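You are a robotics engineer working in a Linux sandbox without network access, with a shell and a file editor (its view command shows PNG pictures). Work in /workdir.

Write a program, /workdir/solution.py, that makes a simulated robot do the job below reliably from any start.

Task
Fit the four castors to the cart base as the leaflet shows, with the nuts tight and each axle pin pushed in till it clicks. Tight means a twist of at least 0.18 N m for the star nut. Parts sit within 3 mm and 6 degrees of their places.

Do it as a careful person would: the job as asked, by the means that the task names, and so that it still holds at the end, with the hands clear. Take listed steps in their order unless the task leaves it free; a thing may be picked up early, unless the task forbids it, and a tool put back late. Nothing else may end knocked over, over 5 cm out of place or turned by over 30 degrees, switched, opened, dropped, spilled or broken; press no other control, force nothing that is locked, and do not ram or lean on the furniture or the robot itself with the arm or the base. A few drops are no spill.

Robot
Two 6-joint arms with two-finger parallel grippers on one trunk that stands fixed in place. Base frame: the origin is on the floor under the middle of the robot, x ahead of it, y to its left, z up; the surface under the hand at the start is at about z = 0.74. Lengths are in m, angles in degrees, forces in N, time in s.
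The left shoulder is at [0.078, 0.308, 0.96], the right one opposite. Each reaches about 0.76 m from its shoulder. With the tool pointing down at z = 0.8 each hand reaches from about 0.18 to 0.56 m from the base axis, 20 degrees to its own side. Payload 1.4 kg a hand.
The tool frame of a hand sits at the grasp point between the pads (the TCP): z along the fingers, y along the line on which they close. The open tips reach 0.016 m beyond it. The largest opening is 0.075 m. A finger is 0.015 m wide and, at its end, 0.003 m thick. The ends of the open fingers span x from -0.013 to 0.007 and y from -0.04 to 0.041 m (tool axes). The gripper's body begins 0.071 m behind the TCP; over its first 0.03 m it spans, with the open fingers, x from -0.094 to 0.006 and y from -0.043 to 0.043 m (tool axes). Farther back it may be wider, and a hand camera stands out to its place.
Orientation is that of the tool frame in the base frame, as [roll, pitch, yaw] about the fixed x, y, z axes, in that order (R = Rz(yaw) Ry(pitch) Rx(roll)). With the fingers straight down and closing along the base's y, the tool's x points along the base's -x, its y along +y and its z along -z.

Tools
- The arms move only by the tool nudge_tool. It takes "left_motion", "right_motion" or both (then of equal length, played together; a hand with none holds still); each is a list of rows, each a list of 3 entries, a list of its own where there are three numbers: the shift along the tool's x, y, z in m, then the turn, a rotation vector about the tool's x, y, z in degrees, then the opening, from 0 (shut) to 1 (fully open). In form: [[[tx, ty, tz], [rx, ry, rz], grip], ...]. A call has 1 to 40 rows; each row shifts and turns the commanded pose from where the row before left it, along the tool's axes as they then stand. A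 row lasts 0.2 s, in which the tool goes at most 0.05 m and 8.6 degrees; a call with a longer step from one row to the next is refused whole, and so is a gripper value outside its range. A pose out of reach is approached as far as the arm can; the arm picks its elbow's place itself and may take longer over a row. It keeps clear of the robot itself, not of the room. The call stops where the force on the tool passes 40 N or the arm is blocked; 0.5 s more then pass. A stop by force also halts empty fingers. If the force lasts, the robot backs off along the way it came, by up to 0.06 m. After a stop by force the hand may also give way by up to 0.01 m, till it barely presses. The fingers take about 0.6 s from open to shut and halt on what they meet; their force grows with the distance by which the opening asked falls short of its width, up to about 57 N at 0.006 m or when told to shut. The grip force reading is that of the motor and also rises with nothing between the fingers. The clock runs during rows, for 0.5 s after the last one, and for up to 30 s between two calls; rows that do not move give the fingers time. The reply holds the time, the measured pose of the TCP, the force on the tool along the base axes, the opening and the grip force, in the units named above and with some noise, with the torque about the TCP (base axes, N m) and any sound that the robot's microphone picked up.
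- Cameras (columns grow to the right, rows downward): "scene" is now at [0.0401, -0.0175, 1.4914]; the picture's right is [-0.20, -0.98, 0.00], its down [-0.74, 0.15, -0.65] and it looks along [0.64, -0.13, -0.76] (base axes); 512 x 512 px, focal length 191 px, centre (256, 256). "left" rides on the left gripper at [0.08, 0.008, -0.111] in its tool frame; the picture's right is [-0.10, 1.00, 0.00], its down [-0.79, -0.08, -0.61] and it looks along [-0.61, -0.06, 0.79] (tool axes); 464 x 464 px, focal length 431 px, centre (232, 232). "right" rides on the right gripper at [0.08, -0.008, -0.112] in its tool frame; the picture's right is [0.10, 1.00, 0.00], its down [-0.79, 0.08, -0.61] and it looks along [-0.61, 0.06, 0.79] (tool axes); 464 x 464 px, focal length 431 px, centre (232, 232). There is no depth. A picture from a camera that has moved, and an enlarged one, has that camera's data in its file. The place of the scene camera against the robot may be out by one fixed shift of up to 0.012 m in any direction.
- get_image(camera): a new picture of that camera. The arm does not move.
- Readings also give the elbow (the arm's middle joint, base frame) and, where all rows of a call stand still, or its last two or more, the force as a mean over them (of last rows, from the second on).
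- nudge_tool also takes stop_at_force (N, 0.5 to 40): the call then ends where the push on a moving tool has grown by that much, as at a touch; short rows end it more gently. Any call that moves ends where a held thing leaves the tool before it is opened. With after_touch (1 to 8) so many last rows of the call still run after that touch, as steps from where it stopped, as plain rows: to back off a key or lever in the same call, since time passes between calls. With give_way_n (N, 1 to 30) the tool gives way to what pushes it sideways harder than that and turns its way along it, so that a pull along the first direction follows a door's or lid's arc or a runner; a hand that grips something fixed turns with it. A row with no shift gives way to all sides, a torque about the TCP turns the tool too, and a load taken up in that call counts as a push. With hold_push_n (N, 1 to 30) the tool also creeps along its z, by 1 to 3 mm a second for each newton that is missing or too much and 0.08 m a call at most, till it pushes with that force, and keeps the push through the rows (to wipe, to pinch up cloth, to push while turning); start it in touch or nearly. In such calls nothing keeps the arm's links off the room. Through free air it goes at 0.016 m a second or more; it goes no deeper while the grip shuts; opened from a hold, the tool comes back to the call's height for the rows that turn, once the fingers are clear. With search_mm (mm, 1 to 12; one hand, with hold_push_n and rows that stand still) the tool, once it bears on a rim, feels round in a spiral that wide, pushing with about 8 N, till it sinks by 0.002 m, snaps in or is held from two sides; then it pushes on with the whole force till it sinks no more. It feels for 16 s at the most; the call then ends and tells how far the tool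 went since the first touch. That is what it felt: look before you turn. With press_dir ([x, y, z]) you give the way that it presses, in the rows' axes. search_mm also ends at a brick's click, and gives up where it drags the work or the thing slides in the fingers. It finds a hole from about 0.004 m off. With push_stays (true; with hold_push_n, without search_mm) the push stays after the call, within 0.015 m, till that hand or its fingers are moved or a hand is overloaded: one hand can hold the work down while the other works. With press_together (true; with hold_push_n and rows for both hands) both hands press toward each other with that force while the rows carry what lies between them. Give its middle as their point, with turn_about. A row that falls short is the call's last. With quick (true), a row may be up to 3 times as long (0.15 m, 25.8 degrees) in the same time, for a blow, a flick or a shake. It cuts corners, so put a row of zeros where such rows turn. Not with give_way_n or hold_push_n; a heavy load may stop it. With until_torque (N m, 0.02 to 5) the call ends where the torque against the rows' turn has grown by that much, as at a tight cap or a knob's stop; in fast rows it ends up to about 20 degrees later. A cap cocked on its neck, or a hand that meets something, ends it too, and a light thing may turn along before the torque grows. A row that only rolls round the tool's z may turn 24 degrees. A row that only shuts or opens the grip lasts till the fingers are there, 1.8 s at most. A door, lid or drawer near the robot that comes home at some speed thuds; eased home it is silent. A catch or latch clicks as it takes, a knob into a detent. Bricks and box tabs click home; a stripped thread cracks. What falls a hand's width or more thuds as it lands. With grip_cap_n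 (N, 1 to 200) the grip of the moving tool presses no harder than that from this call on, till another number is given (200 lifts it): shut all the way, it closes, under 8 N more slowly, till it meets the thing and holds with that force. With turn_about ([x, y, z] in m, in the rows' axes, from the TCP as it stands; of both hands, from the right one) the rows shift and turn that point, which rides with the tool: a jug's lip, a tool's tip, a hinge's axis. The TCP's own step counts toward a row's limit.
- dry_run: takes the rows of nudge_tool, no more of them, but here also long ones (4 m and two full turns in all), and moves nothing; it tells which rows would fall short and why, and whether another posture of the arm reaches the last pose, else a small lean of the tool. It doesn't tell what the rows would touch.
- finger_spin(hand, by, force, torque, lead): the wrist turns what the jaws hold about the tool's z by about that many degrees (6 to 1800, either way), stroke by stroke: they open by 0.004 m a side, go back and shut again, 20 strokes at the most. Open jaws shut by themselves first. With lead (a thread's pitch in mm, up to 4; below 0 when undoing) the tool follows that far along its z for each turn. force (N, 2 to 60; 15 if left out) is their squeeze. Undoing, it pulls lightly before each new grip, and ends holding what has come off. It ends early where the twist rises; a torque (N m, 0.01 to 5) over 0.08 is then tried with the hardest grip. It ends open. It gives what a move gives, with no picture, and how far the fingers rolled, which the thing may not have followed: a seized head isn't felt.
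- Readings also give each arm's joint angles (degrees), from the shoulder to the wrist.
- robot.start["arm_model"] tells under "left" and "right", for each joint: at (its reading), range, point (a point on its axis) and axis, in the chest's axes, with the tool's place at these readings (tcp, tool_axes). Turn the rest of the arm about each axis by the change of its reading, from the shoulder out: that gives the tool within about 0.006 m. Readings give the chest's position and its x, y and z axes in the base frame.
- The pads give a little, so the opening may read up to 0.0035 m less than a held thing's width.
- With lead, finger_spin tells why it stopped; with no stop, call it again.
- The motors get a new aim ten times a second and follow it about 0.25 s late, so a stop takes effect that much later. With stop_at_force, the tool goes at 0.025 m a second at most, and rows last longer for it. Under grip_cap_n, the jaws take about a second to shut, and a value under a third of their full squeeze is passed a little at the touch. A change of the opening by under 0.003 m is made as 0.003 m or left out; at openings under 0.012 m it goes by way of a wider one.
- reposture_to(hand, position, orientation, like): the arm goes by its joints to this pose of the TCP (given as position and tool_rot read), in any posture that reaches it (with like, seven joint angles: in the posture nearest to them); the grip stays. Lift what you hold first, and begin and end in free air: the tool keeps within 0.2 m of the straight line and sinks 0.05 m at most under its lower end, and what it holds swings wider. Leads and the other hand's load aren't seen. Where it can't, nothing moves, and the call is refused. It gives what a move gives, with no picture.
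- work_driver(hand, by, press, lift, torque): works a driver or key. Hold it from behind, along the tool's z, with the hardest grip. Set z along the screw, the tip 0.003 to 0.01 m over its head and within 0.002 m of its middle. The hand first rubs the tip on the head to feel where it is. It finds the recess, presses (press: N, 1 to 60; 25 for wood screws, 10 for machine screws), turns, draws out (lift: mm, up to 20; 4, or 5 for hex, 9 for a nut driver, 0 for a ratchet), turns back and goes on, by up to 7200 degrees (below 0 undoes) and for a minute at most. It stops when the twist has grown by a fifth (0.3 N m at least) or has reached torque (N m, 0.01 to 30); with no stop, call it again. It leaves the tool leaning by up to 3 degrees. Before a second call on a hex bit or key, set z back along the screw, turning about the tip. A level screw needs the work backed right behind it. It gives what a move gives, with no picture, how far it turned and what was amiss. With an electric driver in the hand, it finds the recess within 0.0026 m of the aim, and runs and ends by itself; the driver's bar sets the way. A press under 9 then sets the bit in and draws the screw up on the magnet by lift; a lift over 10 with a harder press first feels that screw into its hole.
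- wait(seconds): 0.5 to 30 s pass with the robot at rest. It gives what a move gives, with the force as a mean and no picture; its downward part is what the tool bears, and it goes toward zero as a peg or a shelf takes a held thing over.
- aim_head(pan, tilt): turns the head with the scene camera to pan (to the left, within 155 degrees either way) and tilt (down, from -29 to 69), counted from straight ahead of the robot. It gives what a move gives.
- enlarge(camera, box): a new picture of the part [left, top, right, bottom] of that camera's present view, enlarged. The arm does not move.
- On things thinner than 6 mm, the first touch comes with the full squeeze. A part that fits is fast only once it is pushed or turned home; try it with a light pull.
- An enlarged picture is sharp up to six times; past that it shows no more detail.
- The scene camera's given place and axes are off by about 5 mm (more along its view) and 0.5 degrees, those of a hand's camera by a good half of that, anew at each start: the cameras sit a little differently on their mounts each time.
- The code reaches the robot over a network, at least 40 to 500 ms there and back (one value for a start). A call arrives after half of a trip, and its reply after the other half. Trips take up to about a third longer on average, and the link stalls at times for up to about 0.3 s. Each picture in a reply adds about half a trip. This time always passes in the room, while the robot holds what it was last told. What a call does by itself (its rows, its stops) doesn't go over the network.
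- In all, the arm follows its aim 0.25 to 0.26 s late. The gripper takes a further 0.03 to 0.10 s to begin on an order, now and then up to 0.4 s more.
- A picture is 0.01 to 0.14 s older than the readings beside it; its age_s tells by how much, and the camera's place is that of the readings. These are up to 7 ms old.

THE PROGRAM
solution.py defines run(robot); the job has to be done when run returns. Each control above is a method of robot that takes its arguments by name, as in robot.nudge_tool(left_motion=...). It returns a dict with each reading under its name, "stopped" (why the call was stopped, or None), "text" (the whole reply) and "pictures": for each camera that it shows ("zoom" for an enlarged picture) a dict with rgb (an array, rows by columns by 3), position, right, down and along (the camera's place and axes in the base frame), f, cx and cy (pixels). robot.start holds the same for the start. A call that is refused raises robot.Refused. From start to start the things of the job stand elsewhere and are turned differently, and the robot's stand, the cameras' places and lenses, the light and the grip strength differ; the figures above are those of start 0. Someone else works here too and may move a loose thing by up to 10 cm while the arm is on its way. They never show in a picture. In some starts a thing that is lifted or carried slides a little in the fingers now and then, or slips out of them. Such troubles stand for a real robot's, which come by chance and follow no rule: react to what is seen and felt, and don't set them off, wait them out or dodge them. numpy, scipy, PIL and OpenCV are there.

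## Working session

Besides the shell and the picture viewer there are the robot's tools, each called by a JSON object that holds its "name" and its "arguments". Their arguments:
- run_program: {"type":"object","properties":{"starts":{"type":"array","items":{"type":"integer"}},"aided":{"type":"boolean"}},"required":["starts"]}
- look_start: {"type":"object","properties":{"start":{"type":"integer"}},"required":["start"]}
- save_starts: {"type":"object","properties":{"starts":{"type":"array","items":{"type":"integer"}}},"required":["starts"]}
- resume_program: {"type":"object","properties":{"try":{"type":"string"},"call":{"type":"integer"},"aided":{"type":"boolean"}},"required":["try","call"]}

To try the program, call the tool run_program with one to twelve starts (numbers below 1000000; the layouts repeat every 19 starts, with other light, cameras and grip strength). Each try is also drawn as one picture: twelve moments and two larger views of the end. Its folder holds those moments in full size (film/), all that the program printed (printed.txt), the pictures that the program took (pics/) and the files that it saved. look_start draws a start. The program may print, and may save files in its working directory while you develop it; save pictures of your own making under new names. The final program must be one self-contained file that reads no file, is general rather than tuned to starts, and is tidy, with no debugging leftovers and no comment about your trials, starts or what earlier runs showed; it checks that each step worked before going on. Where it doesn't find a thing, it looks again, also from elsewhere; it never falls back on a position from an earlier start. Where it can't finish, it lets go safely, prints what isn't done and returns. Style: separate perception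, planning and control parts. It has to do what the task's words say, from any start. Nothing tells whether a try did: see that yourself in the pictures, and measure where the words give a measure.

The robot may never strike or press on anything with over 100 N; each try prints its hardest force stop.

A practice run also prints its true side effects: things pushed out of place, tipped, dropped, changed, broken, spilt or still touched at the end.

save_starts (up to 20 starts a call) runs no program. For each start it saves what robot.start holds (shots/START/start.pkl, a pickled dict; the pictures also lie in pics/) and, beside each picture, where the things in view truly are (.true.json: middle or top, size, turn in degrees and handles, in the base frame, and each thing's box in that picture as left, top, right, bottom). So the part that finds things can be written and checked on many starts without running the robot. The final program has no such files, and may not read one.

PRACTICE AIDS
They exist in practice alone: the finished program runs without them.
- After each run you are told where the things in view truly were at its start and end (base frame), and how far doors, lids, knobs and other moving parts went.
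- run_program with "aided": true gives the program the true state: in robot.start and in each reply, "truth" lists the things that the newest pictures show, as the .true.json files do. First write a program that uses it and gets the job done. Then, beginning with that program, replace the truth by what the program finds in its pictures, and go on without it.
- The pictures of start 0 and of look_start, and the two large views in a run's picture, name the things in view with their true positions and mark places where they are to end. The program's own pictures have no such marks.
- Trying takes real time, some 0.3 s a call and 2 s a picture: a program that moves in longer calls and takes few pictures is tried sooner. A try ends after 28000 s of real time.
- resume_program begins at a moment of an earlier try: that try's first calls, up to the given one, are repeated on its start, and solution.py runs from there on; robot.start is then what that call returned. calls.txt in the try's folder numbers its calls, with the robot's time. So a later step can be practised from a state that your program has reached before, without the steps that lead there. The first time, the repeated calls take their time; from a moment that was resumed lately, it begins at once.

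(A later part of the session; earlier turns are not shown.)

```bash
cd /workdir && cat src/p5_plan.py
```

```text
# ---------------------------------------------------------------- planning: room for the hand

def hand_points():
    """Points on the gripper in the tool's axes, and the side with which each moves as the fingers open."""
    points = []
    for z in (16, 14, 10, 6, 0, -7, -15, -24, -31, -38, -48, -71):
        front, back, inner, outer = (np.interp(-z, -FINGER[:, 0], column) for column in FINGER[:, 1:].T)
        for x in np.linspace(back, front, int((front - back) / (7 if z > -20 else 16)) + 2):
            points += [(x, side * y, z, side) for side in (1, -1) for y in (inner, outer)]
    body = np.r_[block((-94, -44, 6), (-45, 0, 45), (-71, -101)), block((-80, -10), (-35, 35), (-135, -170)),
                 block((20, 35, 50, 65), (-8, 8), (-113,))]
    points = np.r_[points, np.c_[body, np.zeros(len(body))]]
    return points[:, :3] * MM, points[:, 3]


HAND_POINTS, HAND_SIDES = hand_points()
FINGERTIP = FINGER[0, [1, 3, 0]] * MM
CAMERA_POINTS = block((-12, 0, 12), (-12, 12), (-24, -12, 0)) * MM   # the housing, in the camera's axes


class Terrain:
    """The height of whatever stands on the table."""
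    CELL, ORIGIN, SIZE = 1.5 * MM, np.array([.1, -.8]), (560, 1070)

    def __init__(self, world, without=()):
        board = world.board.T
        self.heights, self.grown = np.full(self.SIZE, board[2, 3] - BOARD_THICK, np.float32), {}
        x, y = (self.ORIGIN[k] + self.CELL * np.arange(self.SIZE[k]) - board[k, 3] for k in (0, 1))
        self.heights[np.ix_(x > LEAFLET_X, np.abs(y - world.leaflet) < LEAFLET_HALF)] += .3
        self.heights[:, np.abs(y) > WALL] += .3
        for thing in world.standing() + world.holders:
            for solid in thing.shape.solids if thing not in without else []:
                self.add(solid, thing.T)

    def cells(self, P):
        return np.clip(np.rint((P[..., :2] - self.ORIGIN) / self.CELL).astype(int), 0, np.array(self.SIZE) - 1)

    def add(self, solid, T):
        cells = self.cells(apply(T, solid.corners))
        (i, j), (k, m) = cells.min(0), cells.max(0) + 1
        x, y = np.meshgrid(self.ORIGIN[0] + self.CELL * np.arange(i, k), self.ORIGIN[1] + self.CELL * np.arange(j, m), indexing="ij")
        top, bottom = np.full(x.shape, np.inf), np.full(x.shape, -np.inf)
        for a, b, c, d in solid.planes @ inv(T):
            z = -(a * x + b * y + d - .4 * self.CELL * np.hypot(a, b)) / (c if abs(c) > 1e-6 else 1e-6)
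            top, bottom = (np.minimum(top, z), bottom) if c > -1e-6 else (top, np.maximum(bottom, z))
        patch = self.heights[i:k, j:m]
        patch[:] = np.where(top > bottom, np.maximum(patch, top), patch)

    def headroom(self, poses, points, margin):
        """For each pose, the least height of the points over anything within the margin beside them."""
        reach = int(round(margin / self.CELL))
        if reach not in self.grown:
            self.grown[reach] = cv2.dilate(self.heights, cv2.getStructuringElement(cv2.MORPH_ELLIPSE, (2 * reach + 1,) * 2))
        P = apply(poses, points)
        cells = self.cells(P)
        return (P[..., 2] - self.grown[reach][cells[..., 0], cells[..., 1]]).min(-1)


# ---------------------------------------------------------------- planning: grips

UP = np.array([0, 0, 1.])


class Grip:
    """A way to hold a part: the tool's pose in the part's axes, with the width held and a cost."""

    def __init__(self, centre, across, reach, tilt, width, cost=0., leans=(), spare=16):
        y, centre = np.array(across, float), np.array(centre) * MM
        R = np.c_[np.cross(UP, y), y, -UP]
        outline = np.r_[FINGER[5::-1, [1, 0]], FINGER[:6, [2, 0]]] * MM
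        side, depth = (outline @ turn("y", -tilt * DEG)[::2, ::2].T).T
        tip, level = depth.argmax(), depth.max() - reach * MM
        middle = (np.interp(level, depth[:tip + 1], side[:tip + 1]) + np.interp(-level, -depth[tip:], side[tip:])) / 2
        self.T = pose(R @ turn("y", -tilt * DEG), centre - R @ (middle, 0, level))
        self.width, self.cost, self.tilt, self.key = width * MM, cost, tilt, (width, tilt // 12)
        self.opening, self.gaps = min(width + spare, 74) * MM, (width + np.array([-4.5, 2 if width > 20 else .5])) * MM
        self.leant = [(np.eye(4), 0.)] + [(shift(*centre) @ pose(exp_rot(R[:, 0] * lean * side * DEG)) @ shift(*-centre), .5 + lean / 8)
                                          for lean in leans for side in (1, -1)]

    def holds(self, gap):
        return self.gaps[0] < gap < self.gaps[1]

    def closed(self, gap):
        """This grip once the fingers have halted at the gap."""
        grip = copy(self)
        grip.gaps = max(gap - 4.5 * MM, gap / 2), np.inf
        return grip

    def as_held(self, part):
        """This grip as it has turned out, with the part where it is seen in the fingers."""
        grip = copy(self)
        grip.T, grip.cost = inv(part.local), 0.
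        return grip


GRIPS = dict(
    pad=[Grip((x, 0, 5), (0, 1, 0), 3.5, tilt, 50, abs(tilt - 10) / 30 + abs(x) / 60)
         for x in (0, -20, 20) for tilt in (-10, 0, 10, 20, 30, 40)],
    fork=[Grip((x, 0, 16), (0, -1, 0), 7, tilt, 28.2, abs(tilt) / 30, (8, 14, 20) if tilt <= 0 else (), 19)
          for x, tilt in ((9.5, -20), (9, -10), (6.5, 0), (4, 10))]
    + [Grip((25, -1.6, 35), (0, side, 0), 8, tilt, 31.4, 1.5 + abs(tilt - 15) / 30, (8, 14, 20))
       for side in (1, -1) for tilt in (0, 15, 30)],
    nut=[Grip((0, 0, 11), (0, 1, 0), 6.5, tilt, 26.5, abs(tilt) / 25, (8, 15)) for tilt in (-30, -15, 0, 15, 25, 35, 42, 50)],
    wheel=[Grip((0, 0, 0), (1, 0, 0), 9, tilt, 53.8, abs(tilt - 15) / 30) for tilt in (-45, -15, 0, 15, 25, 35, 45)],
    pin=[Grip((-7.3, 0, 0), (0, side, 0), 3.7, tilt, 14, abs(tilt - 10) / 30)
         for side in (1, -1) for tilt in (-40, -15, 0, 10, 20, 30, 40, 50)])
PINCHES = dict(   # where a part can be pinched however it lies: place, axis, width and the opening to come with
    pad=[((0, 0, 4), 1, 50, 70), ((0, 0, 4), 2, 8, 36)],
    fork=[((25, -1.6, 35), 1, 31.4, 54), ((-30, 0, 2), 1, 36, 54), ((-30, 0, 2), 2, 3.8, 30)],
    nut=[((0, 0, 11), 1, 26.5, 42), ((0, 0, 8), 2, 16, 42)],
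    wheel=[((0, 0, 0), 0, 53.8, 74), ((0, 0, 0), 1, 20, 60)],
    pin=[((-7, 0, 0), 1, 14, 32)])
PIN_PROUD, NUT_PROUD = 10 * MM, 6.4 * MM   # pins and nuts are let go this far from home, then squeezed in or run down
GATES = dict(   # how far from where it is let go a part first meets what it goes onto
    pad=STUD_TOP * MM - BASE_TOP, fork=(STUD_TOP - PAD_THICK) * MM - BASE_TOP, wheel=36 * MM,
    nut=(STUD_TOP - PAD_THICK - PLATE_THICK) * MM - BASE_TOP - NUT_PROUD, pin=PIN_SHAFT * MM - PIN_PROUD)
RUN_UP = 26 * MM                           # the joints' friction settles over this much of a straight approach
NUT_TURNS = [Grip((0, 0, 11), (0, 1, 0), 3.5, tilt, 26.5, abs(tilt - 15) / 15) for tilt in (0, 8, 15, 22, 30)]
SQUEEZES = [Grip(AXLE + (0, (CHEEK + PIN_HEAD - CATCH) / 2, 0), (0, side, 0), 7, tilt, 58, abs(tilt - 10) / 30)
            for side in (1, -1) for tilt in (-15, 0, 10, 20, 30, 40)]
PEG_GRIPS = {(x, y): [Grip((x * PEG[0], y * PEG[1], PEG_TOP - 5), (y, 0, 0), 4.5, tilt, 5.8, abs(tilt - 20) / 30)
                      for tilt in (10, 20, 30)] for x in (1, -1) for y in (1, -1)}


ATTITUDES = hanging(0, np.arange(-42, 55, 6)[:, None] * DEG, np.arange(-45, 46, 15) * DEG).reshape(-1, 3, 3)
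SETTLES = dict(pad=25, fork=45, nut=22, wheel=8, pin=25)   # let go within so many degrees of upright, a part ends upright


def tipped(kind, ups, rest=UPRIGHT):
    """By how many degrees a part is off one of its rests, given the way up in its own axes."""
    return np.arccos((ups @ (rest @ likenesses(kind, 72)[:, :3, :3])[:, 2].T).max(-1).clip(-1, 1)) / DEG


def settling(kind, ups):
    """The cost of letting a part go with these ways up: by how far it has to fall, and how it then lies."""
    rests = [R for R, _, _ in ALL_RESTS[kind] if kind != "wheel" or R[2, 1] in (0, 1)]
    return np.min([3 * (tipped(kind, ups, R) / (25 if k else SETTLES[kind])) ** 2 + tipped(kind, R[2]) / 9 + 3 * (k > 0)
                   for k, R in enumerate(rests)], 0)


def way_out(T):
    """The direction nearest to straight up in which open fingers leave what lies between them."""
    up = UP - T[..., 2, 1, None] * T[..., :3, 1]
    return up / np.linalg.norm(up, axis=-1, keepdims=True)


def backed(T, distance, direction=None):
    return pose(T[..., :3, :3], T[..., :3, 3] + distance * (way_out(T) if direction is None else np.asarray(direction)))


def way_in(site):
    """The direction from which a part comes to its site."""
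    return -site.T[:3, 0] if site.kind == "pin" else UP


def release_pose(site):
    return backed(site.T, dict(pin=PIN_PROUD, nut=NUT_PROUD).get(site.kind, 0), way_in(site))


# ---------------------------------------------------------------- planning: which hand takes a part where

class Pick:
    """How a part is taken up: the hand, the grip, and the tool's pose in the part's axes before and after it closes."""

    def __init__(self, hand, grip, before, after):
        self.hand, self.grip, self.before, self.after = hand, grip, before, after


class Drop:
    """Where a held part goes next, with the tool's pose in its axes there; final if that is its site."""

    def __init__(self, goal, tool, final=False):
        self.goal, self.tool, self.final = goal, tool, final

    def tool_pose(self, part, place):
        """The tool's pose at which the held part is at a place, as near to the planned pose as may be."""
        return nearest_like(part.kind, place, place @ self.tool @ part.local) @ inv(part.local)


class Planner:
    CARRY = 6.   # the cost of one more carry

    def __init__(self, world):
        self.world, self.failures = world, Counter()

    def cloud(self, hand, gap):
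        """Points on a hand and its camera, in the tool's axes."""
        return np.r_[HAND_POINTS + np.outer(HAND_SIDES, (0, gap / 2, 0)), apply(self.world.cameras[hand].local, CAMERA_POINTS)]

    def strain(self, hand, poses, rise=.03):
        """How awkward tool poses are for an arm, there and a little higher; infinite if out of reach."""
        tool = self.world.tools[hand]
        wrist = apply(poses, -tool.chain.TCP - (0, 0, tool.chain.WRIST))[..., 1] - self.world.board.T[1, 3]
        total = np.where(np.abs(wrist) < WALL - .04, 0, np.inf)
        for height, share in ((0, 1.), (rise, .5)):
            q = tool.chain.inverse(backed(poses, height, UP)) - tool.offset
            slack = tool.chain.slack(q) / DEG
            total = total + np.where(slack > 3 * share, share * (np.maximum(14 - slack, 0) / 8) ** 2, np.inf)
        return total + (np.maximum(50 * DEG - q[..., 2], 0) / (30 * DEG)) ** 2 + (q[..., 4] / (45 * DEG)) ** 2

    def rate(self, hand, poses, gap, terrain):
        """The cost of having the tool at each of the poses, with the fingers open by the gap."""
        cost = np.full(poses.shape[:-2], np.inf)
        steep = (poses[..., 2, 2] < -.45) & (np.abs(poses[..., 2, 1]) < .8)
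        cost[steep] = self.strain(hand, poses[steep]) + 2 * poses[steep][:, 2, 1] ** 2
        cloud = self.cloud(hand, gap)
        for margin, penalty in ((1.5 * MM, np.inf), (4.5 * MM, 1.5), (9 * MM, .5)):
            left = np.isfinite(cost)
            cost[left] += np.where(terrain.headroom(poses[left], cloud, margin) > .7 * MM, 0, penalty)
        return cost

    def options(self, kind, grips, hands, places, terrain, extra=lambda *_: 0):
        """For each hand, grip and pose of the part: the least cost, and the tool's pose in the part's axes."""
        likes = likenesses(kind, 72 if len(places) == 1 else 24)
        costs = np.zeros((len(hands), len(grips), len(places)))
        tools = np.zeros(costs.shape + (4, 4))
        for (h, hand), (g, grip) in product(enumerate(hands), enumerate(grips)):
            poses = np.array(places)[:, None] @ likes @ grip.T
            cost = self.rate(hand, poses, grip.opening, terrain) + extra(hand, grip, poses)
            costs[h, g], tools[h, g] = cost.min(1) + grip.cost / 2, likes[cost.argmin(1)] @ grip.T
        return costs, tools

    def arrivals(self, site, grips, hands, terrain):
        def extra(hand, grip, poses):
            if site.kind == "pin":
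                return self.rate(hand, backed(poses, GATES["pin"] + RUN_UP, way_in(site)), grip.width, terrain) / 3
            return np.where(poses[..., 2, 2] < -.8, 0, self.CARRY)

        return self.options(site.kind, grips, hands, [release_pose(site)], terrain, extra)

    def free_places(self, part, axes, terrain):
        """Poses with the given axes in which a part can be put down, on the base or on the board."""
        world = self.world
        spots = [apply(world.base.T, (x, y, 0)) for x, y in ((0, 0), (-.04, 0), (.04, 0), (0, .05), (0, -.05), (0, .1), (0, -.1))]
        spots += world.grid((-.13, -.07, 0), (-.39, -.35, .26, .36))
        places = np.concatenate([world.lying(part.kind, axes, spot) for spot in spots])
        places = places[np.ptp(world.support(apply(places, part.shape.corners[::2])), axis=1) < MM]
        return places[terrain.headroom(places, part.shape.rows[::3, :3], 12 * MM) > -1.5 * MM]

    def onward(self, stops, site, terrain):
        """The cost of getting a part from each of the stopovers to a site."""
        between = self.options(site.kind, GRIPS[site.kind], HANDS, stops, terrain)[0]
        end = self.arrivals(site, GRIPS[site.kind], HANDS, terrain)[0]
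        to_go = np.full(len(stops), np.inf)
        for _ in range(3):
            rest = np.minimum(end, (between + to_go).min(2, keepdims=True))
            to_go = self.CARRY + (between + rest).min((0, 1))
        return to_go

    def carries(self, part, site, grips, hands, terrain, so_far=0., direct=True):
        """For each hand, grip and place to leave a part, its site first: the cost to the site, the tool's pose; and the places."""
        places = [release_pose(site)]
        costs, tools = self.arrivals(site, grips, hands, terrain)
        costs = costs + so_far + (0 if direct else np.inf)
        if costs.min() > self.CARRY:
            period = dict(nut=15, pad=180, wheel=180).get(part.kind, 360)
            stops = list(self.free_places(part, turn("z", np.arange(0, period, 15) * DEG), terrain))
            if stops:
                here, there = self.options(part.kind, grips, hands, stops, terrain)
                costs = np.concatenate([costs, so_far + here + self.onward(stops, site, terrain)], 2)
                places, tools = places + stops, np.concatenate([tools, there], 2)
        return costs, tools, places

    def pick(self, part, site, without=()):
        """How to take up a part for the cheapest way to a site; None if there is none."""
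        terrain, grips, likes = Terrain(self.world, [part, *without]), GRIPS[part.kind], likenesses(part.kind, 72)
        costs, picks = np.zeros((len(HANDS), len(grips), 1)), {}
        for (h, hand), (g, grip) in product(enumerate(HANDS), enumerate(grips)):
            tools = np.array([likes @ lean @ grip.T for lean, _ in grip.leant])
            cost = self.rate(hand, part.T @ tools, grip.opening, terrain) + [[extra] for _, extra in grip.leant]
            at = np.unravel_index(cost.argmin(), cost.shape)
            costs[h, g] = cost[at] + grip.cost / 2 + self.failures[part, grip.key]
            picks[h, g] = Pick(hand, grip, tools[at], likes[at[1]] @ grip.T)
        if costs.min() < 2 * self.CARRY:
            total = self.carries(part, site, grips, HANDS, terrain, costs)[0]
            if np.isfinite(total.min()):
                h, g, n = np.unravel_index(total.argmin(), total.shape)
                DEBUG("pick", part.kind, part.middle, site.corner, "start %.1f total %.1f" % (costs[h, g, 0], total.min()), HANDS[h], "grip", g, grips[g].tilt, n)
                return picks[h, g]

    def grab(self, part, without=()):
        """How to take up a part anyhow, so that it can be laid down better; None if it is out of reach."""
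        terrain, best = Terrain(self.world, without), (np.inf, None)
        spins, tilts = pose(turn("z", np.arange(72) * 5 * DEG)), [*range(-30, 45, 8), 45, 48, 51, 54]
        awkward = 4 * (ATTITUDES[:, 2, 2] + 1) + 4 * ATTITUDES[:, 2, 1] ** 2
        for (centre, axis, width, opening), tilt, reach, short in product(PINCHES[part.kind], tilts, (3, 6.5), (0, 4)):
            grip = Grip((-short, 0, 0), (0, 1, 0), reach, tilt, width, 0, (7, 14), opening - width)
            about, axes = shift(*apply(part.T, np.array(centre) * MM)), (part.T @ likenesses(part.kind, 72))[:, :3, axis]
            poses = np.array([about @ spins @ lean @ grip.T for lean, _ in grip.leant])
            along = poses[..., :3, 1] @ axes.T
            askew = np.arccos(np.abs(along).max(-1).clip(max=1)) / DEG
            square = askew < 32
            ups = np.einsum("nij,kj->nki", (inv(part.T) @ poses[square])[:, :3, :3], ATTITUDES[:, 2])
            outlook = (settling(part.kind, ups) + awkward).min(1)
            for hand in HANDS:
                cost = np.full(askew.shape, np.inf)
                cost[square] = self.rate(hand, poses[square], grip.opening, terrain) + outlook
                cost += (askew / 12) ** 2 + abs(tilt - 10) / 15 + short / 4 + (6.5 - reach) / 3 + self.failures[part, grip.key]
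                at = np.unravel_index(cost.argmin(), cost.shape)
                if cost[at] < best[0]:
                    k = np.abs(along[at]).argmax()
                    squared = about @ pose(exp_rot(np.cross(axes[k] * np.sign(along[at][k]), poses[at][:3, 1]))) @ inv(about) @ part.T
                    grip.gaps = np.array([.6 * width, opening - 6]) * MM
                    best = cost[at], Pick(hand, grip, inv(part.T) @ poses[at], inv(squared) @ poses[at]), askew[at], at[0], reach, short
        DEBUG("grab", part.kind, part.middle, "%.1f" % best[0], best[1] and (best[1].hand, best[1].grip.tilt, best[1].grip.width), np.array(best[2:]))
        return best[1]

    def drop(self, part, site, hand, grip, direct):
        """The next place of a held part on its cheapest way to a site; None if there is none."""
        costs, tools, places = self.carries(part, site, [grip.as_held(part)], [hand], Terrain(self.world), direct=direct)
        n = costs.argmin()
        DEBUG("drop", part.kind, "%.1f" % costs.min(), n, places[n][:2, 3])
        return Drop(places[n], tools[0, 0, n], n == 0) if np.isfinite(costs.min()) else None

    def unload(self, part, hand, grip):
        """A free place for a held part, in a pose in which it stays put and is as near upright as may be."""
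        terrain, best = Terrain(self.world), (np.inf, None)
        attitudes, lifts = ATTITUDES @ part.local[:3, :3], np.array([0, 6, 15])[:, None] * MM
        for least, axes in sorted(zip(settling(part.kind, attitudes[:, 2]), attitudes), key=lambda a: a[0]):
            if least < best[0]:
                places = backed(self.free_places(part, turn("z", np.arange(0, 360, 30) * DEG) @ axes, terrain), lifts[..., None], UP)
                cost = least + self.rate(hand, places @ inv(part.local), grip.opening, terrain) + lifts / MM
                if cost.size and cost.min() < best[0]:
                    best = cost.min(), places[np.unravel_index(cost.argmin(), cost.shape)]
        if best[1] is None:
            raise Trouble("there is no place to put the %s down" % part.kind)
        DEBUG("unload %.1f" % best[0], best[1][:3, 3], tipped(part.kind, best[1][2, :3]), (best[1] @ inv(part.local))[2, :3])
        return Drop(best[1], inv(part.local))

    def blocker(self, part):
        """How to take up a loose neighbour without which a part could be taken: the neighbour and the pick, or None."""
        loose = [p for p in self.world.loose() if p is not part and np.linalg.norm(p.middle - part.middle) < .22]
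        loose.sort(key=lambda p: np.linalg.norm(p.middle - part.middle))
        for group in [g for count in (1, 2) for g in combinations(loose[:4], count)] + [loose]:
            if self.grab(part, group) or self.stretch(part, group):
                return next(((p, pick) for p in sorted(group, key=lambda p: p.middle[0]) for pick in [self.grab(p)] if pick), None)

    def arc(self, site):
        """The hand and grip that turn a nut best, and the nut's first and last heading in a clockwise stroke."""
        terrain, best = Terrain(self.world, [site.part]), (np.inf,)
        angles = -np.arange(72) * 10 * DEG
        for hand, grip in product(HANDS, NUT_TURNS):
            poses = site.T @ pose(turn("z", angles)) @ grip.T
            cost = np.maximum(*(self.rate(hand, backed(poses, up, UP), grip.opening, terrain) for up in (-2 * MM, NUT_PROUD)))
            for first, steps in product(range(36), range(4, 19)):
                run = cost[first:first + steps + 3]
                total = 54 / steps + run.mean() + run.max() / 2 + grip.cost
                best = (total, hand, grip, angles[first], angles[first + steps]) if total < best[0] else best
        if not np.isfinite(best[0]):
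            raise Trouble("no hand can turn the nut")
        DEBUG("arc %.1f" % best[0], best[1], best[2].tilt, np.array(best[3:]) / DEG)
        return best[1:]

    def choose(self, T, grips, hands=HANDS, without=()):
        """The best of the hands, and the best of the grips on a thing at T."""
        terrain, local = Terrain(self.world, without), np.array([grip.T for grip in grips])
        costs = np.array([self.rate(hand, T @ local, grips[0].opening, terrain) + [grip.cost for grip in grips] for hand in hands])
        if not np.isfinite(costs.min()):
            raise Trouble("no hand reaches there")
        h, g = np.unravel_index(costs.argmin(), costs.shape)
        return hands[h], grips[g]

    def base_handles(self):
        """A grip for each hand on the near peg at its side of the base."""
        base = self.world.base
        places = {corner: apply(base.T, np.r_[PEG * corner, 0] * MM) for corner in PEG_GRIPS}
        return dict(self.choose(base.T, PEG_GRIPS[min(places, key=lambda c: places[c][0] - side * places[c][1])], [hand])
                    for hand, side in zip(HANDS, (1, -1)))

    def free_run(self, part, outward, terrain):
        """How far a part can slide against a direction."""
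        free = terrain.headroom(backed(part.T, -np.arange(1, 16)[:, None] * .01, outward), part.shape.rows[::3, :3], 3 * MM) > -2 * MM
        return .01 * np.argmin(np.r_[free, False])

    def sweep(self, part):
        """How to rake a part nearer with the open fingertips: the hand, the gap, their pose behind it, and the way they go."""
        world, best, gap = self.world, (np.inf,), dict(pad=40, nut=12).get(part.kind, 20) * MM
        terrain, others = Terrain(world), Terrain(world, [part])
        middle = np.r_[part.middle[:2], max(world.support(part.middle), world.board.T[2, 3]) + 2 * MM]
        for hand, aside in product(HANDS, np.arange(-30, 31, 10) * DEG):
            azimuth = heading(middle - world.tools[hand].chain.root) + aside
            outward, tilts, beyond = turn("z", azimuth)[:, 0], np.arange(10, 53, 3)[:, None] * DEG, np.arange(0, .08, .003)
            length, R = self.free_run(part, outward, others), hanging(azimuth, tilts)
            poses = pose(R, middle + beyond[:, None] * outward - R @ FINGERTIP)
            cost = self.rate(hand, poses, gap, terrain) + 3 * tilts + 20 * beyond + 2 * abs(aside) - 40 * min(length, .1)
            at = np.unravel_index(cost.argmin(), cost.shape)
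            if length > .015 and cost[at] < best[0]:
                best = cost[at], hand, gap, poses[at], -outward * (length + .004)
        return best[1:]

    def stretch(self, part, without=()):
        """As sweep, for a part that is too far for that: the shut fingers are rolled on their side and laid on it."""
        world, best = self.world, (np.inf,)
        terrain, others = Terrain(world, without), Terrain(world, [part, *without])
        ridges = np.array([(6, side * np.interp(-z, -FINGER[:, 0], FINGER[:, 4]), z) for z in range(-24, 17, 2) for side in (1, -1)]) * MM
        asides, tilts, rolls, beyond = (grid.ravel() for grid in np.meshgrid(
            np.arange(-24, 25, 6) * DEG, np.arange(52, 75, 2) * DEG, np.array([-90, -70, -50, 50, 70, 90]) * DEG, np.arange(0, .03, .002)))
        for hand in HANDS:
            tool, cloud = world.tools[hand], self.cloud(hand, 0)
            radial = heading(part.middle - tool.chain.root)
            outward, R = turn("z", radial)[:, 0], hanging(radial + asides, tilts) @ turn("z", rolls)
            poses = pose(R, part.middle + beyond[:, None] * outward - R @ FINGERTIP)
            poses = backed(poses, -terrain.headroom(poses, ridges, 0)[:, None] - 4 * MM, UP)
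            slack = tool.chain.slack(tool.chain.inverse(backed(poses, .01, UP)) - tool.offset) / DEG
            clear = [others.headroom(backed(poses, -back, outward), cloud, 4 * MM) > MM for back in np.arange(0, .075, .01)]
            length = np.minimum(.01 * (np.cumprod(clear, 0).sum(0) - 1), self.free_run(part, outward, others))
            cost = 2 * tilts + 2 * np.abs(asides) + ((.024 - beyond) / .008) ** 2 + np.maximum(8 - slack, 0) / 4 - 60 * length
            at = np.where((slack > -4) & (length > .015), cost, np.inf).argmin()
            if slack[at] > -4 and length[at] > .015 and cost[at] < best[0]:
                best = cost[at], hand, 0., poses[at], -outward * length[at]
                DEBUG("stretch %.1f" % cost[at], hand, np.array([asides[at], tilts[at], rolls[at]]) / DEG, beyond[at], length[at], slack[at])
        return best[1:]

    def vantage(self, point, part=None, nearest=.18):
        """A hand, and a pose for it from which its camera has a clear view of a point or of a part there.

        Each further look at the same place tends to be from elsewhere."""
        world, terrain, choices, distances = self.world, Terrain(self.world), [], np.arange(nearest, .39, .04)
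        for hand, aside, tilt in product(HANDS, (0, -25, 25, -50, 50), (-30, -15, 0, 15, 28)):
            mount, key = world.cameras[hand].local, (*np.round(point[:2] / .08), hand, np.sign(aside), tilt)
            R = hanging(heading(point - world.tools[hand].chain.root) + aside * DEG, tilt * DEG)
            sight = R @ mount[:3, :3] @ (0, -.2, 1)
            poses = pose(R, point - np.outer(distances, sight) - R @ mount[:3, 3])
            cost = self.rate(hand, backed(poses, -.02, UP), .07, terrain) + 20 * distances + abs(aside) / 50 + abs(tilt) / 30
            choices.append((cost.min() + 5 * bool(world.held(hand)) + self.failures[key], key, hand, poses[cost.argmin()]))
        choices = [c for c in sorted(choices, key=lambda c: c[0])[:10] if np.isfinite(c[0])]
        if not choices:
            raise Trouble("no hand can look there")
        _, key, hand, goal = min(choices, key=lambda c: c[0] - (8 * world.share_in_sight(*c[2:], part) if part else 0))
        self.failures[key] += 1
        return hand, goal

    def base_cost(self, T):
        """How hard the worst stud of a base at T is to reach with an upright tool, through a quarter turn."""
        studs = apply(T, block((STUD[0], -STUD[0]), (STUD[1], -STUD[1]), (STUD_TOP,)) * MM)
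        poses = pose(hanging(np.arange(-180, 180, 15) * DEG)[None], studs[:, None])
        return np.min([np.sort(self.strain(hand, poses, .02), 1)[:, 2] for hand in HANDS], 0).clip(max=50).max()

    def base_goal(self):
        """A pose for the base from which the hands reach all four corners, with its near studs over the board."""
        world, base = self.world, self.world.base
        terrain = Terrain(world, [base] + [p for p in world.parts if p.parent is not world.board])
        now = inv(world.board.T) @ base.T
        rim, best = base.shape.rows[base.shape.rows[:, 2] < 2 * MM, :3], []
        for x in np.arange(STUD[0] * MM - BOARD_HALF[0] + .002, now[0, 3] + .02, .01):
            for y in now[1, 3] + np.arange(-.06, .061, .01):
                T = nearest_like("base", world.board.T @ shift(x, y), base.T)
                if terrain.headroom(T, rim, 14 * MM) > -2 * MM:
                    best.append((self.base_cost(T) + 15 * abs(y - now[1, 3]) + 5 * abs(x - now[0, 3]), T))
        return min(best, key=lambda b: b[0])[1] if best else base.T

    def way(self, hand, goal, gap, clear=.035):
        """Tool poses from where a hand is to the goal, passing over everything with what it holds."""
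        tool, held = self.world.tools[hand], self.world.held(hand)
        cloud = np.r_[self.cloud(hand, gap), apply(held.local, held.shape.rows[::2, :3])] if held else self.cloud(hand, gap)
        poses = tool.chain.between(tool.T, goal, np.linspace(0, 1, 41))
        needed = poses[:, 2, 3] + clear - np.maximum(Terrain(self.world).headroom(poses, cloud, .016), -.1)
        along = np.r_[0, np.cumsum(np.linalg.norm(np.diff(poses[:, :2, 3], axis=0), axis=1) + .002)]
        poses[:, 2, 3] = np.maximum(poses[:, 2, 3], (needed - .35 * np.abs(along - along[:, None])).max(1))
        return poses
```

```bash
cd /workdir && cat src/p3_vision.py
```

```text
# ---------------------------------------------------------------- perception: what is believed

class Belief:
    """One Gaussian over the small corrections of every frame and joint."""

    def __init__(self):
        self.x, self.P = np.zeros(0), np.zeros((0, 0))

    def claim(self, count):
        self.x, self.P = np.pad(self.x, (0, count)), np.pad(self.P, (0, count))
        return np.arange(len(self.x) - count, len(self.x))

    def reset(self, index, sigma):
        self.x[index] = self.P[index] = self.P[:, index] = 0
        self.loosen(index, sigma)

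    def loosen(self, index, sigma):
        self.P[index, index] += np.square(sigma)


def spread(shift_mm, turn_deg):
    return np.r_[np.ones(3) * shift_mm * MM, np.ones(3) * turn_deg * DEG]


class Frame:
    """A pose that rides on a parent, known up to a correction in the belief; with a shape, a thing."""
    SWELL = dict(pin=.03, nut=.012, wheel=.003, fork=.002)   # how much larger or smaller light may make a thing look

    def __init__(self, belief, kind=None, shape=None):
        self.belief, self.index, self.swell = belief, belief.claim(6), belief.claim(1)
        self.kind, self.shape = kind, shape or SHAPES.get(kind)
        self.parent, self.anchor, self.cache = None, np.eye(4), (None, None)
        self.lost, self.sighted, self.score, self.misses = True, False, 0., 0

    def put(self, T, parent, sigma):
        self.parent, self.anchor = parent, inv(parent.T) @ T if parent else T
        self.lost = self.sighted = False
        self.belief.reset(self.index, sigma)
        self.belief.reset(self.swell, self.SWELL.get(self.kind, 0))
        return self

    def loosen(self, sigma):
        self.belief.loosen(self.index, sigma)

    @property
    def local(self):
        change = self.belief.x[self.index]
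        key = change.tobytes() + self.anchor.tobytes()
        if self.cache[0] != key:
            self.cache = key, moved(self.anchor, change)
        return self.cache[1]

    @property
    def T(self):
        return self.parent.T @ self.local if self.parent else self.local

    @property
    def middle(self):
        return apply(self.T, self.shape.centre)

    def twists(self):
        """How the frame moves, as speed at the origin and spin, with each number of the belief."""
        S = self.parent.twists() if self.parent else np.zeros((6, len(self.belief.x)))
        R = self.parent.T[:3, :3] if self.parent else np.eye(3)
        S[:, self.index] = np.block([[R, np.cross(self.T[:3, 3], R.T).T], [0 * R, R]])
        return S


class Tool:
    """Where a gripper truly is: the read joint angles plus fixed offsets and a part that wanders with posture."""
    OFFSET = np.array([1.5, 2, 2, 3, 3, 3]) * DEG
    WANDER = np.array([.2, .3, .3, .5, .4, .4]) * DEG

    def __init__(self, belief, chain, T):
        self.belief, self.chain, self.q = belief, chain, chain.inverse(T)
        self.fixed, self.wandering = belief.claim(6), belief.claim(6)
        belief.reset(self.fixed, self.OFFSET)
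        belief.reset(self.wandering, self.WANDER)
        self.seen_at, self.cache = self.q, (None, None)

    @property
    def offset(self):
        return self.belief.x[self.fixed] + self.belief.x[self.wandering]

    @property
    def T(self):
        q = self.q + self.offset
        if self.cache[0] != q.tobytes():
            self.cache = q.tobytes(), self.chain.forward(q)
        return self.cache[1]

    @property
    def strange(self):
        """Whether the fixed offsets are still all but unknown."""
        return np.sqrt(self.belief.P[self.fixed, self.fixed] / self.OFFSET ** 2).mean() > .6

    def twists(self):
        J = self.chain.jacobian(self.q + self.offset)
        J[:3] += np.cross(self.T[:3, 3], J[3:].T).T
        S = np.zeros((6, len(self.belief.x)))
        S[:, self.fixed] = S[:, self.wandering] = J
        return S

    def drift(self):
        """Forgets the wandering part by as much as the posture has changed since the last picture."""
        kept = np.exp(-np.linalg.norm(self.q - self.seen_at) / 1.5 - .02)
        self.belief.x[self.wandering] *= kept
        self.belief.P[self.wandering] *= kept
        self.belief.P[:, self.wandering] *= kept
        self.belief.loosen(self.wandering, self.WANDER * np.sqrt(1 - kept ** 2))
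        self.seen_at = self.q


# ---------------------------------------------------------------- perception: pictures

def camera_pose(picture):
    axes = np.array([picture["right"], picture["down"], picture["along"]]).T
    return pose(Rotation.from_matrix(axes).as_matrix(), picture["position"])


class View:
    """A picture with its camera: projects edges and finds them again in the pixels."""
    OPPONENT = np.array([[1 / 3, 1 / 3, 1 / 3], [2.5, -2.5, 0], [-.75, -.75, 1.5]], np.float32).T
    TONES = np.array([[0, 0, 0], [-1, .6, .67], [0, .5, 0], [0, -.4, 1.3]], np.float32)
    BORDER = 96
    HAND_ROWS = 365   # a hand camera sees only the gripper below this row

    def __init__(self, picture, camera, near=False):
        self.camera, self.f, self.near = camera, picture["f"], near
        self.centre = np.array([picture["cx"], picture["cy"]])
        self.rgb = cv2.GaussianBlur(picture["rgb"].astype(np.float32), (0, 0), .7)
        self.limit = np.array([self.rgb.shape[1], self.HAND_ROWS if near else self.rgb.shape[0]])
        self.slopes, self.maps = None, {}

    def pixels(self, P, T=None):
        Y = apply(inv(self.camera.T if T is None else T), P)
        return self.f * Y[..., :2] / np.maximum(Y[..., 2:], .01) + self.centre

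    def inside(self, uv, margin=3):
        return ((uv > margin) & (uv < self.limit - margin)).all(-1)

    def on_plane(self, uv, z):
        T = self.camera.T
        ray = T[:3, :3] @ np.r_[(uv - self.centre) / self.f, 1]
        return T[:3, 3] + ray * (z - T[2, 3]) / ray[2]

    def edges(self, shape, T, blockers=(), clip=True, swell=0.):
        """Visible edge points of a shape: place, pixel, inward normal in the picture, tone, weight."""
        C = self.camera.T
        rows = shape.outline(apply(inv(T), C[:3, 3]))
        rows[rows[:, 9] == GLOSSY, 9] = ANY if self.near else DARK
        P = apply(T, rows[:, :3])
        uv = self.pixels(P + swell * (P - apply(T, shape.centre)), C)
        seen = self.inside(uv) if clip else np.ones(len(P), bool)
        for other, into, margin in blockers:
            eye, Q = apply(into, C[:3, 3]), apply(into, P)
            rays = (Q - eye) / np.linalg.norm(Q - eye, axis=1)[:, None]
            for solid in other.solids:
                near = seen & (np.linalg.norm(np.cross(rays, solid.centre - eye), axis=1) < solid.radius + margin)
                if near.any():
                    seen[near] = ~solid.hides(eye, Q[near], margin)
        rows, P, uv = rows[seen], P[seen], uv[seen]
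        along, inward = (self.pixels(P + 1e-4 * rows[:, k:k + 3] @ T[:3, :3].T, C) - self.pixels(P, C) for k in (3, 6))
        normal = along[:, ::-1] * (-1, 1) / (np.linalg.norm(along, axis=1)[:, None] + 1e-12)
        normal *= np.where((normal * inward).sum(1) < 0, -1, 1)[:, None]
        return np.c_[P, uv, normal, rows[:, 9:]]

    def contrast(self, step, tone):
        """Strength of a step in log colour, for the tone that is expected on its inner side."""
        step = step @ self.OPPONENT
        return np.where(tone == ANY, np.linalg.norm(step, axis=-1), (step * self.TONES[tone]).sum(-1))

    def match(self, edges, reach):
        """For each edge point, the distance along its normal to the likeliest edge, and how clear that is."""
        uv, normal = edges[:, None, 3:5], edges[:, None, 5:7]
        s = np.arange(-reach - 1, reach + 1.1, .5)
        profile = 0
        for aside in (-1.5, 0, 1.5):
            at = (uv + s[:, None] * normal + aside * normal[..., ::-1] * (1, -1) - .5).astype(np.float32)
            profile = profile + cv2.remap(self.rgb, at[..., 0], at[..., 1], cv2.INTER_LINEAR,
                                          borderMode=cv2.BORDER_REPLICATE) / 3
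        step = profile[:, 2:] - profile[:, :-2]
        slope = np.linalg.norm(step, axis=2)
        strength = self.contrast(step / (profile[:, 1:-1] + 12), edges[:, 7:8].astype(int))[:, 1:-1].clip(0)
        peak = (slope[:, 1:-1] >= slope[:, :-2]) & (slope[:, 1:-1] > slope[:, 2:])
        merit = peak * strength / (strength + .06) * np.exp(-.5 * (s[2:-2] / reach) ** 2)
        i, k = np.arange(len(edges)), merit.argmax(1)
        a, b, c = slope[i, k], slope[i, k + 1], slope[i, k + 2]
        found = merit[i, k] > 0
        clear = ((strength[i, k] - .012) / (strength[i, k] + .04)).clip(0)
        return found * (s[k + 2] + .25 * (a - c) / np.minimum(a - 2 * b + c, -1e-9)), found * clear

    def free_of(self, things, margin=0):
        """The pixels that none of the things covers."""
        taken = np.zeros(self.rgb.shape[:2], np.uint8)
        for thing in things:
            for solid in thing.shape.solids:
                cv2.fillConvexPoly(taken, cv2.convexHull(self.pixels(apply(thing.T, solid.corners)).astype(np.int32)), 1)
        return cv2.dilate(taken, np.ones((2 * margin + 1,) * 2)) == 0

    def rings(self, solid, T, scales):
        """Rows and columns of pixels on a solid's outline, drawn at each of the scales."""
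        uv = self.pixels(apply(T, solid.corners))
        rings = np.concatenate([uv.mean(0) + scale * (uv - uv.mean(0)) for scale in scales])
        return tuple(np.clip(rings, 0, self.limit - 1).astype(int).T[::-1])

    def darkness(self, solid, T, others):
        """The share of a solid's outline that is filled with black which none of the other things accounts for."""
        inner, outer = self.rings(solid, T, (.3, .55, .8)), self.rings(solid, T, (1.6, 2, 2.4))
        black, around = (self.contrast(np.log(self.rgb[at] + 12), DARK) for at in (inner, outer))
        return np.mean((black > np.percentile(around, 55) + .12) & self.free_of(others)[inner])

    def reds(self, others):
        """The pixels that are as red as a pin's head and that none of the other things accounts for."""
        return (self.rgb[..., 0] + 12 > 1.65 * (self.rgb[..., 1] + 12)) & self.free_of(others, 2)

    def response(self, tone, sector):
        """Half-size map of how well an edge of this tone and direction fits at each pixel."""
        key = tone, sector % (8 if tone == ANY else 16)
        if key not in self.maps:
            if self.slopes is None:
                half = np.log(cv2.resize(self.rgb, None, fx=.5, fy=.5, interpolation=cv2.INTER_AREA) + 12)
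                self.slopes = cv2.Sobel(half, -1, 1, 0) / 8, cv2.Sobel(half, -1, 0, 1) / 8
            (dx, dy), c, s = self.slopes, np.float32(np.cos(sector * np.pi / 8)), np.float32(np.sin(sector * np.pi / 8))
            fit = (self.contrast(dx * c + dy * s, tone) - np.abs(self.contrast(dy * c - dx * s, tone))).clip(0)
            fit = cv2.GaussianBlur(cv2.dilate(fit / (fit + .05), np.ones((3, 3))), (0, 0), 1)
            fit[self.limit[1] // 2:] = .25
            self.maps[key] = np.pad(fit, self.BORDER, constant_values=.25)
        return self.maps[key]

    def slide(self, edges, span, count=80, peaks=1):
        """The best shifts in pixels, within the span, of a set of edge points, each with its score."""
        span = min(int(span / 2) + 1, self.BORDER * 2 // 3)
        cells = (edges[:, 3:5] / 2).astype(int) + self.BORDER - span
        usable = ((cells >= 0) & (cells < self.limit // 2 + 2 * (self.BORDER - span))).all(1)
        if usable.sum() < max(8, len(edges) / 2):
            return [(0., np.zeros(2))]
        weight = np.cumsum(edges[:, 8] * usable)
        picked = np.searchsorted(weight, (np.arange(count) + .5) / count * weight[-1])
        sectors = np.round(heading(edges[picked, 5:7]) * 8 / np.pi)
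        total = np.zeros((2 * span + 1, 2 * span + 1), np.float32)
        for u, v, tone, sector in np.c_[cells[picked], edges[picked, 7], sectors].astype(int).tolist():
            total += self.response(tone, sector)[v:v + 2 * span + 1, u:u + 2 * span + 1]
        best = []
        for _ in range(peaks):
            _, top, _, at = cv2.minMaxLoc(total)
            best.append((top / count, 2. * (np.array(at) - span)))
            cv2.circle(total, at, 12, 0, -1)
        return best


class Fit:
    """Corrects the belief until the edges of the given things lie on those of one picture."""
    NOISE = 1.2

    def __init__(self, view, things, blockers):
        self.view, self.things, self.blockers = view, things, blockers
        self.belief = view.camera.belief
        self.prior = self.belief.x.copy()
        self.scores, self.counts, self.information = {}, {}, None

    def edges(self, things=None):
        """The visible edge points of each thing."""
        view, eye = self.view, self.view.camera.T[:3, 3]
        poses = {b: b.T for b in self.blockers + self.things}
        rays = {b: apply(T, b.shape.centre) - eye for b, T in poses.items()}
        cones = {b: (r / np.linalg.norm(r), np.arcsin(min(1, b.shape.radius / np.linalg.norm(r)))) for b, r in rays.items()}

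        def overlap(a, b):
            return np.arccos(np.clip(a[0] @ b[0], -1, 1)) < a[1] + b[1]

        field = view.camera.T[:3, :3] @ np.r_[(view.limit / 2 - view.centre) / view.f, 1]
        field = field / np.linalg.norm(field), np.arctan(np.linalg.norm(view.limit) / 2 / view.f)
        found = {}
        for thing in things or self.things:
            if overlap(cones[thing], field):
                others = [(b.shape, inv(poses[b]), (.8 if b.kind == "finger" else -.3) * MM) for b in self.blockers
                          if b is not thing and overlap(cones[b], cones[thing])]
                edges = view.edges(thing.shape, poses[thing], others, swell=self.belief.x[thing.swell])
                if len(edges) > 3:
                    found[thing] = edges
        return found

    def share(self, thing):
        """How much of a thing's outline is in the picture and not hidden."""
        return len(self.edges([thing]).get(thing, ())) / max(1, len(self.view.edges(thing.shape, thing.T, clip=False)))

    def jacobian(self, found):
        """Change of each edge point's pixel along its normal with each number of the belief."""
        C, camera = self.view.camera.T, self.view.camera.twists()
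        blocks = []
        for thing, edges in found.items():
            Y, n = apply(inv(C), edges[:, :3]), edges[:, 5:7]
            g = (self.view.f / Y[:, 2:] * np.c_[n, -(n * Y[:, :2]).sum(1) / Y[:, 2]]) @ C[:3, :3].T
            blocks.append(np.c_[g, np.cross(edges[:, :3], g)] @ (thing.twists() - camera))
            blocks[-1][:, thing.swell[0]] = (g * (edges[:, :3] - thing.middle)).sum(1)
        return np.concatenate(blocks)

    def solve(self, J, distance, weight, scale):
        used = np.flatnonzero(np.abs(J).max(0) > 1e-6)
        J, P = J[:, used], self.belief.P
        target = distance + J @ (self.belief.x - self.prior)[used]
        error = distance
        for _ in range(3):
            w = weight / (1 + (error / scale) ** 2) ** 2 / self.NOISE ** 2
            H = J.T @ (J * w[:, None])
            A = np.eye(len(used)) + H @ P[np.ix_(used, used)]
            change = P[:, used] @ np.linalg.solve(A, J.T @ (w * target))
            error = target - J @ change[used]
        self.belief.x[:] = self.prior + change
        self.information = used, A, H
        return error

    def doubt(self, found):
        """Typical uncertainty, in pixels, of where these edges lie."""
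        J = self.jacobian(found)
        return np.sqrt(((J @ self.belief.P) * J).sum(1).mean())

    def jumps(self, found, span, peaks=1):
        """Slides and rolls the given edges over the picture as one; gives the beliefs with which they fit best."""
        edges = np.concatenate(list(found.values()))
        offset = edges[:, 3:5] - edges[:, 3:5].mean(0)
        grid = np.arange(-2, 3) if span > 24 else np.arange(-1, 2)
        trials, moves, beliefs = [], [], []
        for roll, zoom in product(grid * 1.5 * DEG, grid * .02):
            move = zoom * offset + roll * offset[:, ::-1] * (-1, 1)
            trial = edges.copy()
            trial[:, 3:5] += move
            trials += [(score, move + slid) for score, slid in self.view.slide(trial, span, 150, min(peaks, 2))]
        for _, move in sorted(trials, key=lambda t: -t[0]):
            if len(moves) < peaks and all(np.abs(move - other).mean() > 5 for other in moves):
                moves.append(move)
                self.solve(self.jacobian(found), (move * edges[:, 5:7]).sum(1), edges[:, 8], 1e3)
                beliefs.append(self.belief.x.copy())
                self.undo()
        return beliefs

    def lock(self, span=12):
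        """Finds the edges as far off as the belief allows; the greater the doubt, the more starts are tried."""
        found = self.edges()
        doubt = self.doubt(found) if found else 0
        if doubt < 2:
            return self.refine()
        starts, ends = self.jumps(found, span + 3 * doubt, 1 if doubt < 8 else 4), []
        for start in starts if len(starts) > 1 else []:
            self.belief.x[:] = start
            self.refine((16, 12, 9, 7, 5, 3))
            ends.append((sum(score * self.counts[t] for t, score in self.scores.items()), self.belief.x.copy()))
        self.belief.x[:] = max(ends, key=lambda e: e[0])[1] if ends else starts[0]
        self.refine()

    def refine(self, reaches=(7, 5, 4, 3, 2, 2)):
        self.scores, self.counts = {}, {}
        for reach in reaches:
            found = self.edges()
            if not found:
                return
            edges = np.concatenate(list(found.values()))
            distance, clear = self.view.match(edges, reach)
            error = self.solve(self.jacobian(found), distance, clear * edges[:, 8], .35 * reach + .2)
        hits = clear * np.exp(-.5 * (error / .8) ** 2)
        ends = np.cumsum([len(e) for e in found.values()])[:-1]
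        self.counts = {t: e[:, 8].sum() for t, e in found.items()}
        self.scores = {t: np.average(h, weights=found[t][:, 8]) for t, h in zip(found, np.split(hits, ends))}

    def keep(self):
        if self.information:
            (used, A, H), P = self.information, self.belief.P
            P -= P[:, used] @ np.linalg.solve(A, H) @ P[used]
            P[:] = (P + P.T) / 2

    def undo(self):
        self.belief.x[:] = self.prior
        self.information = None
```

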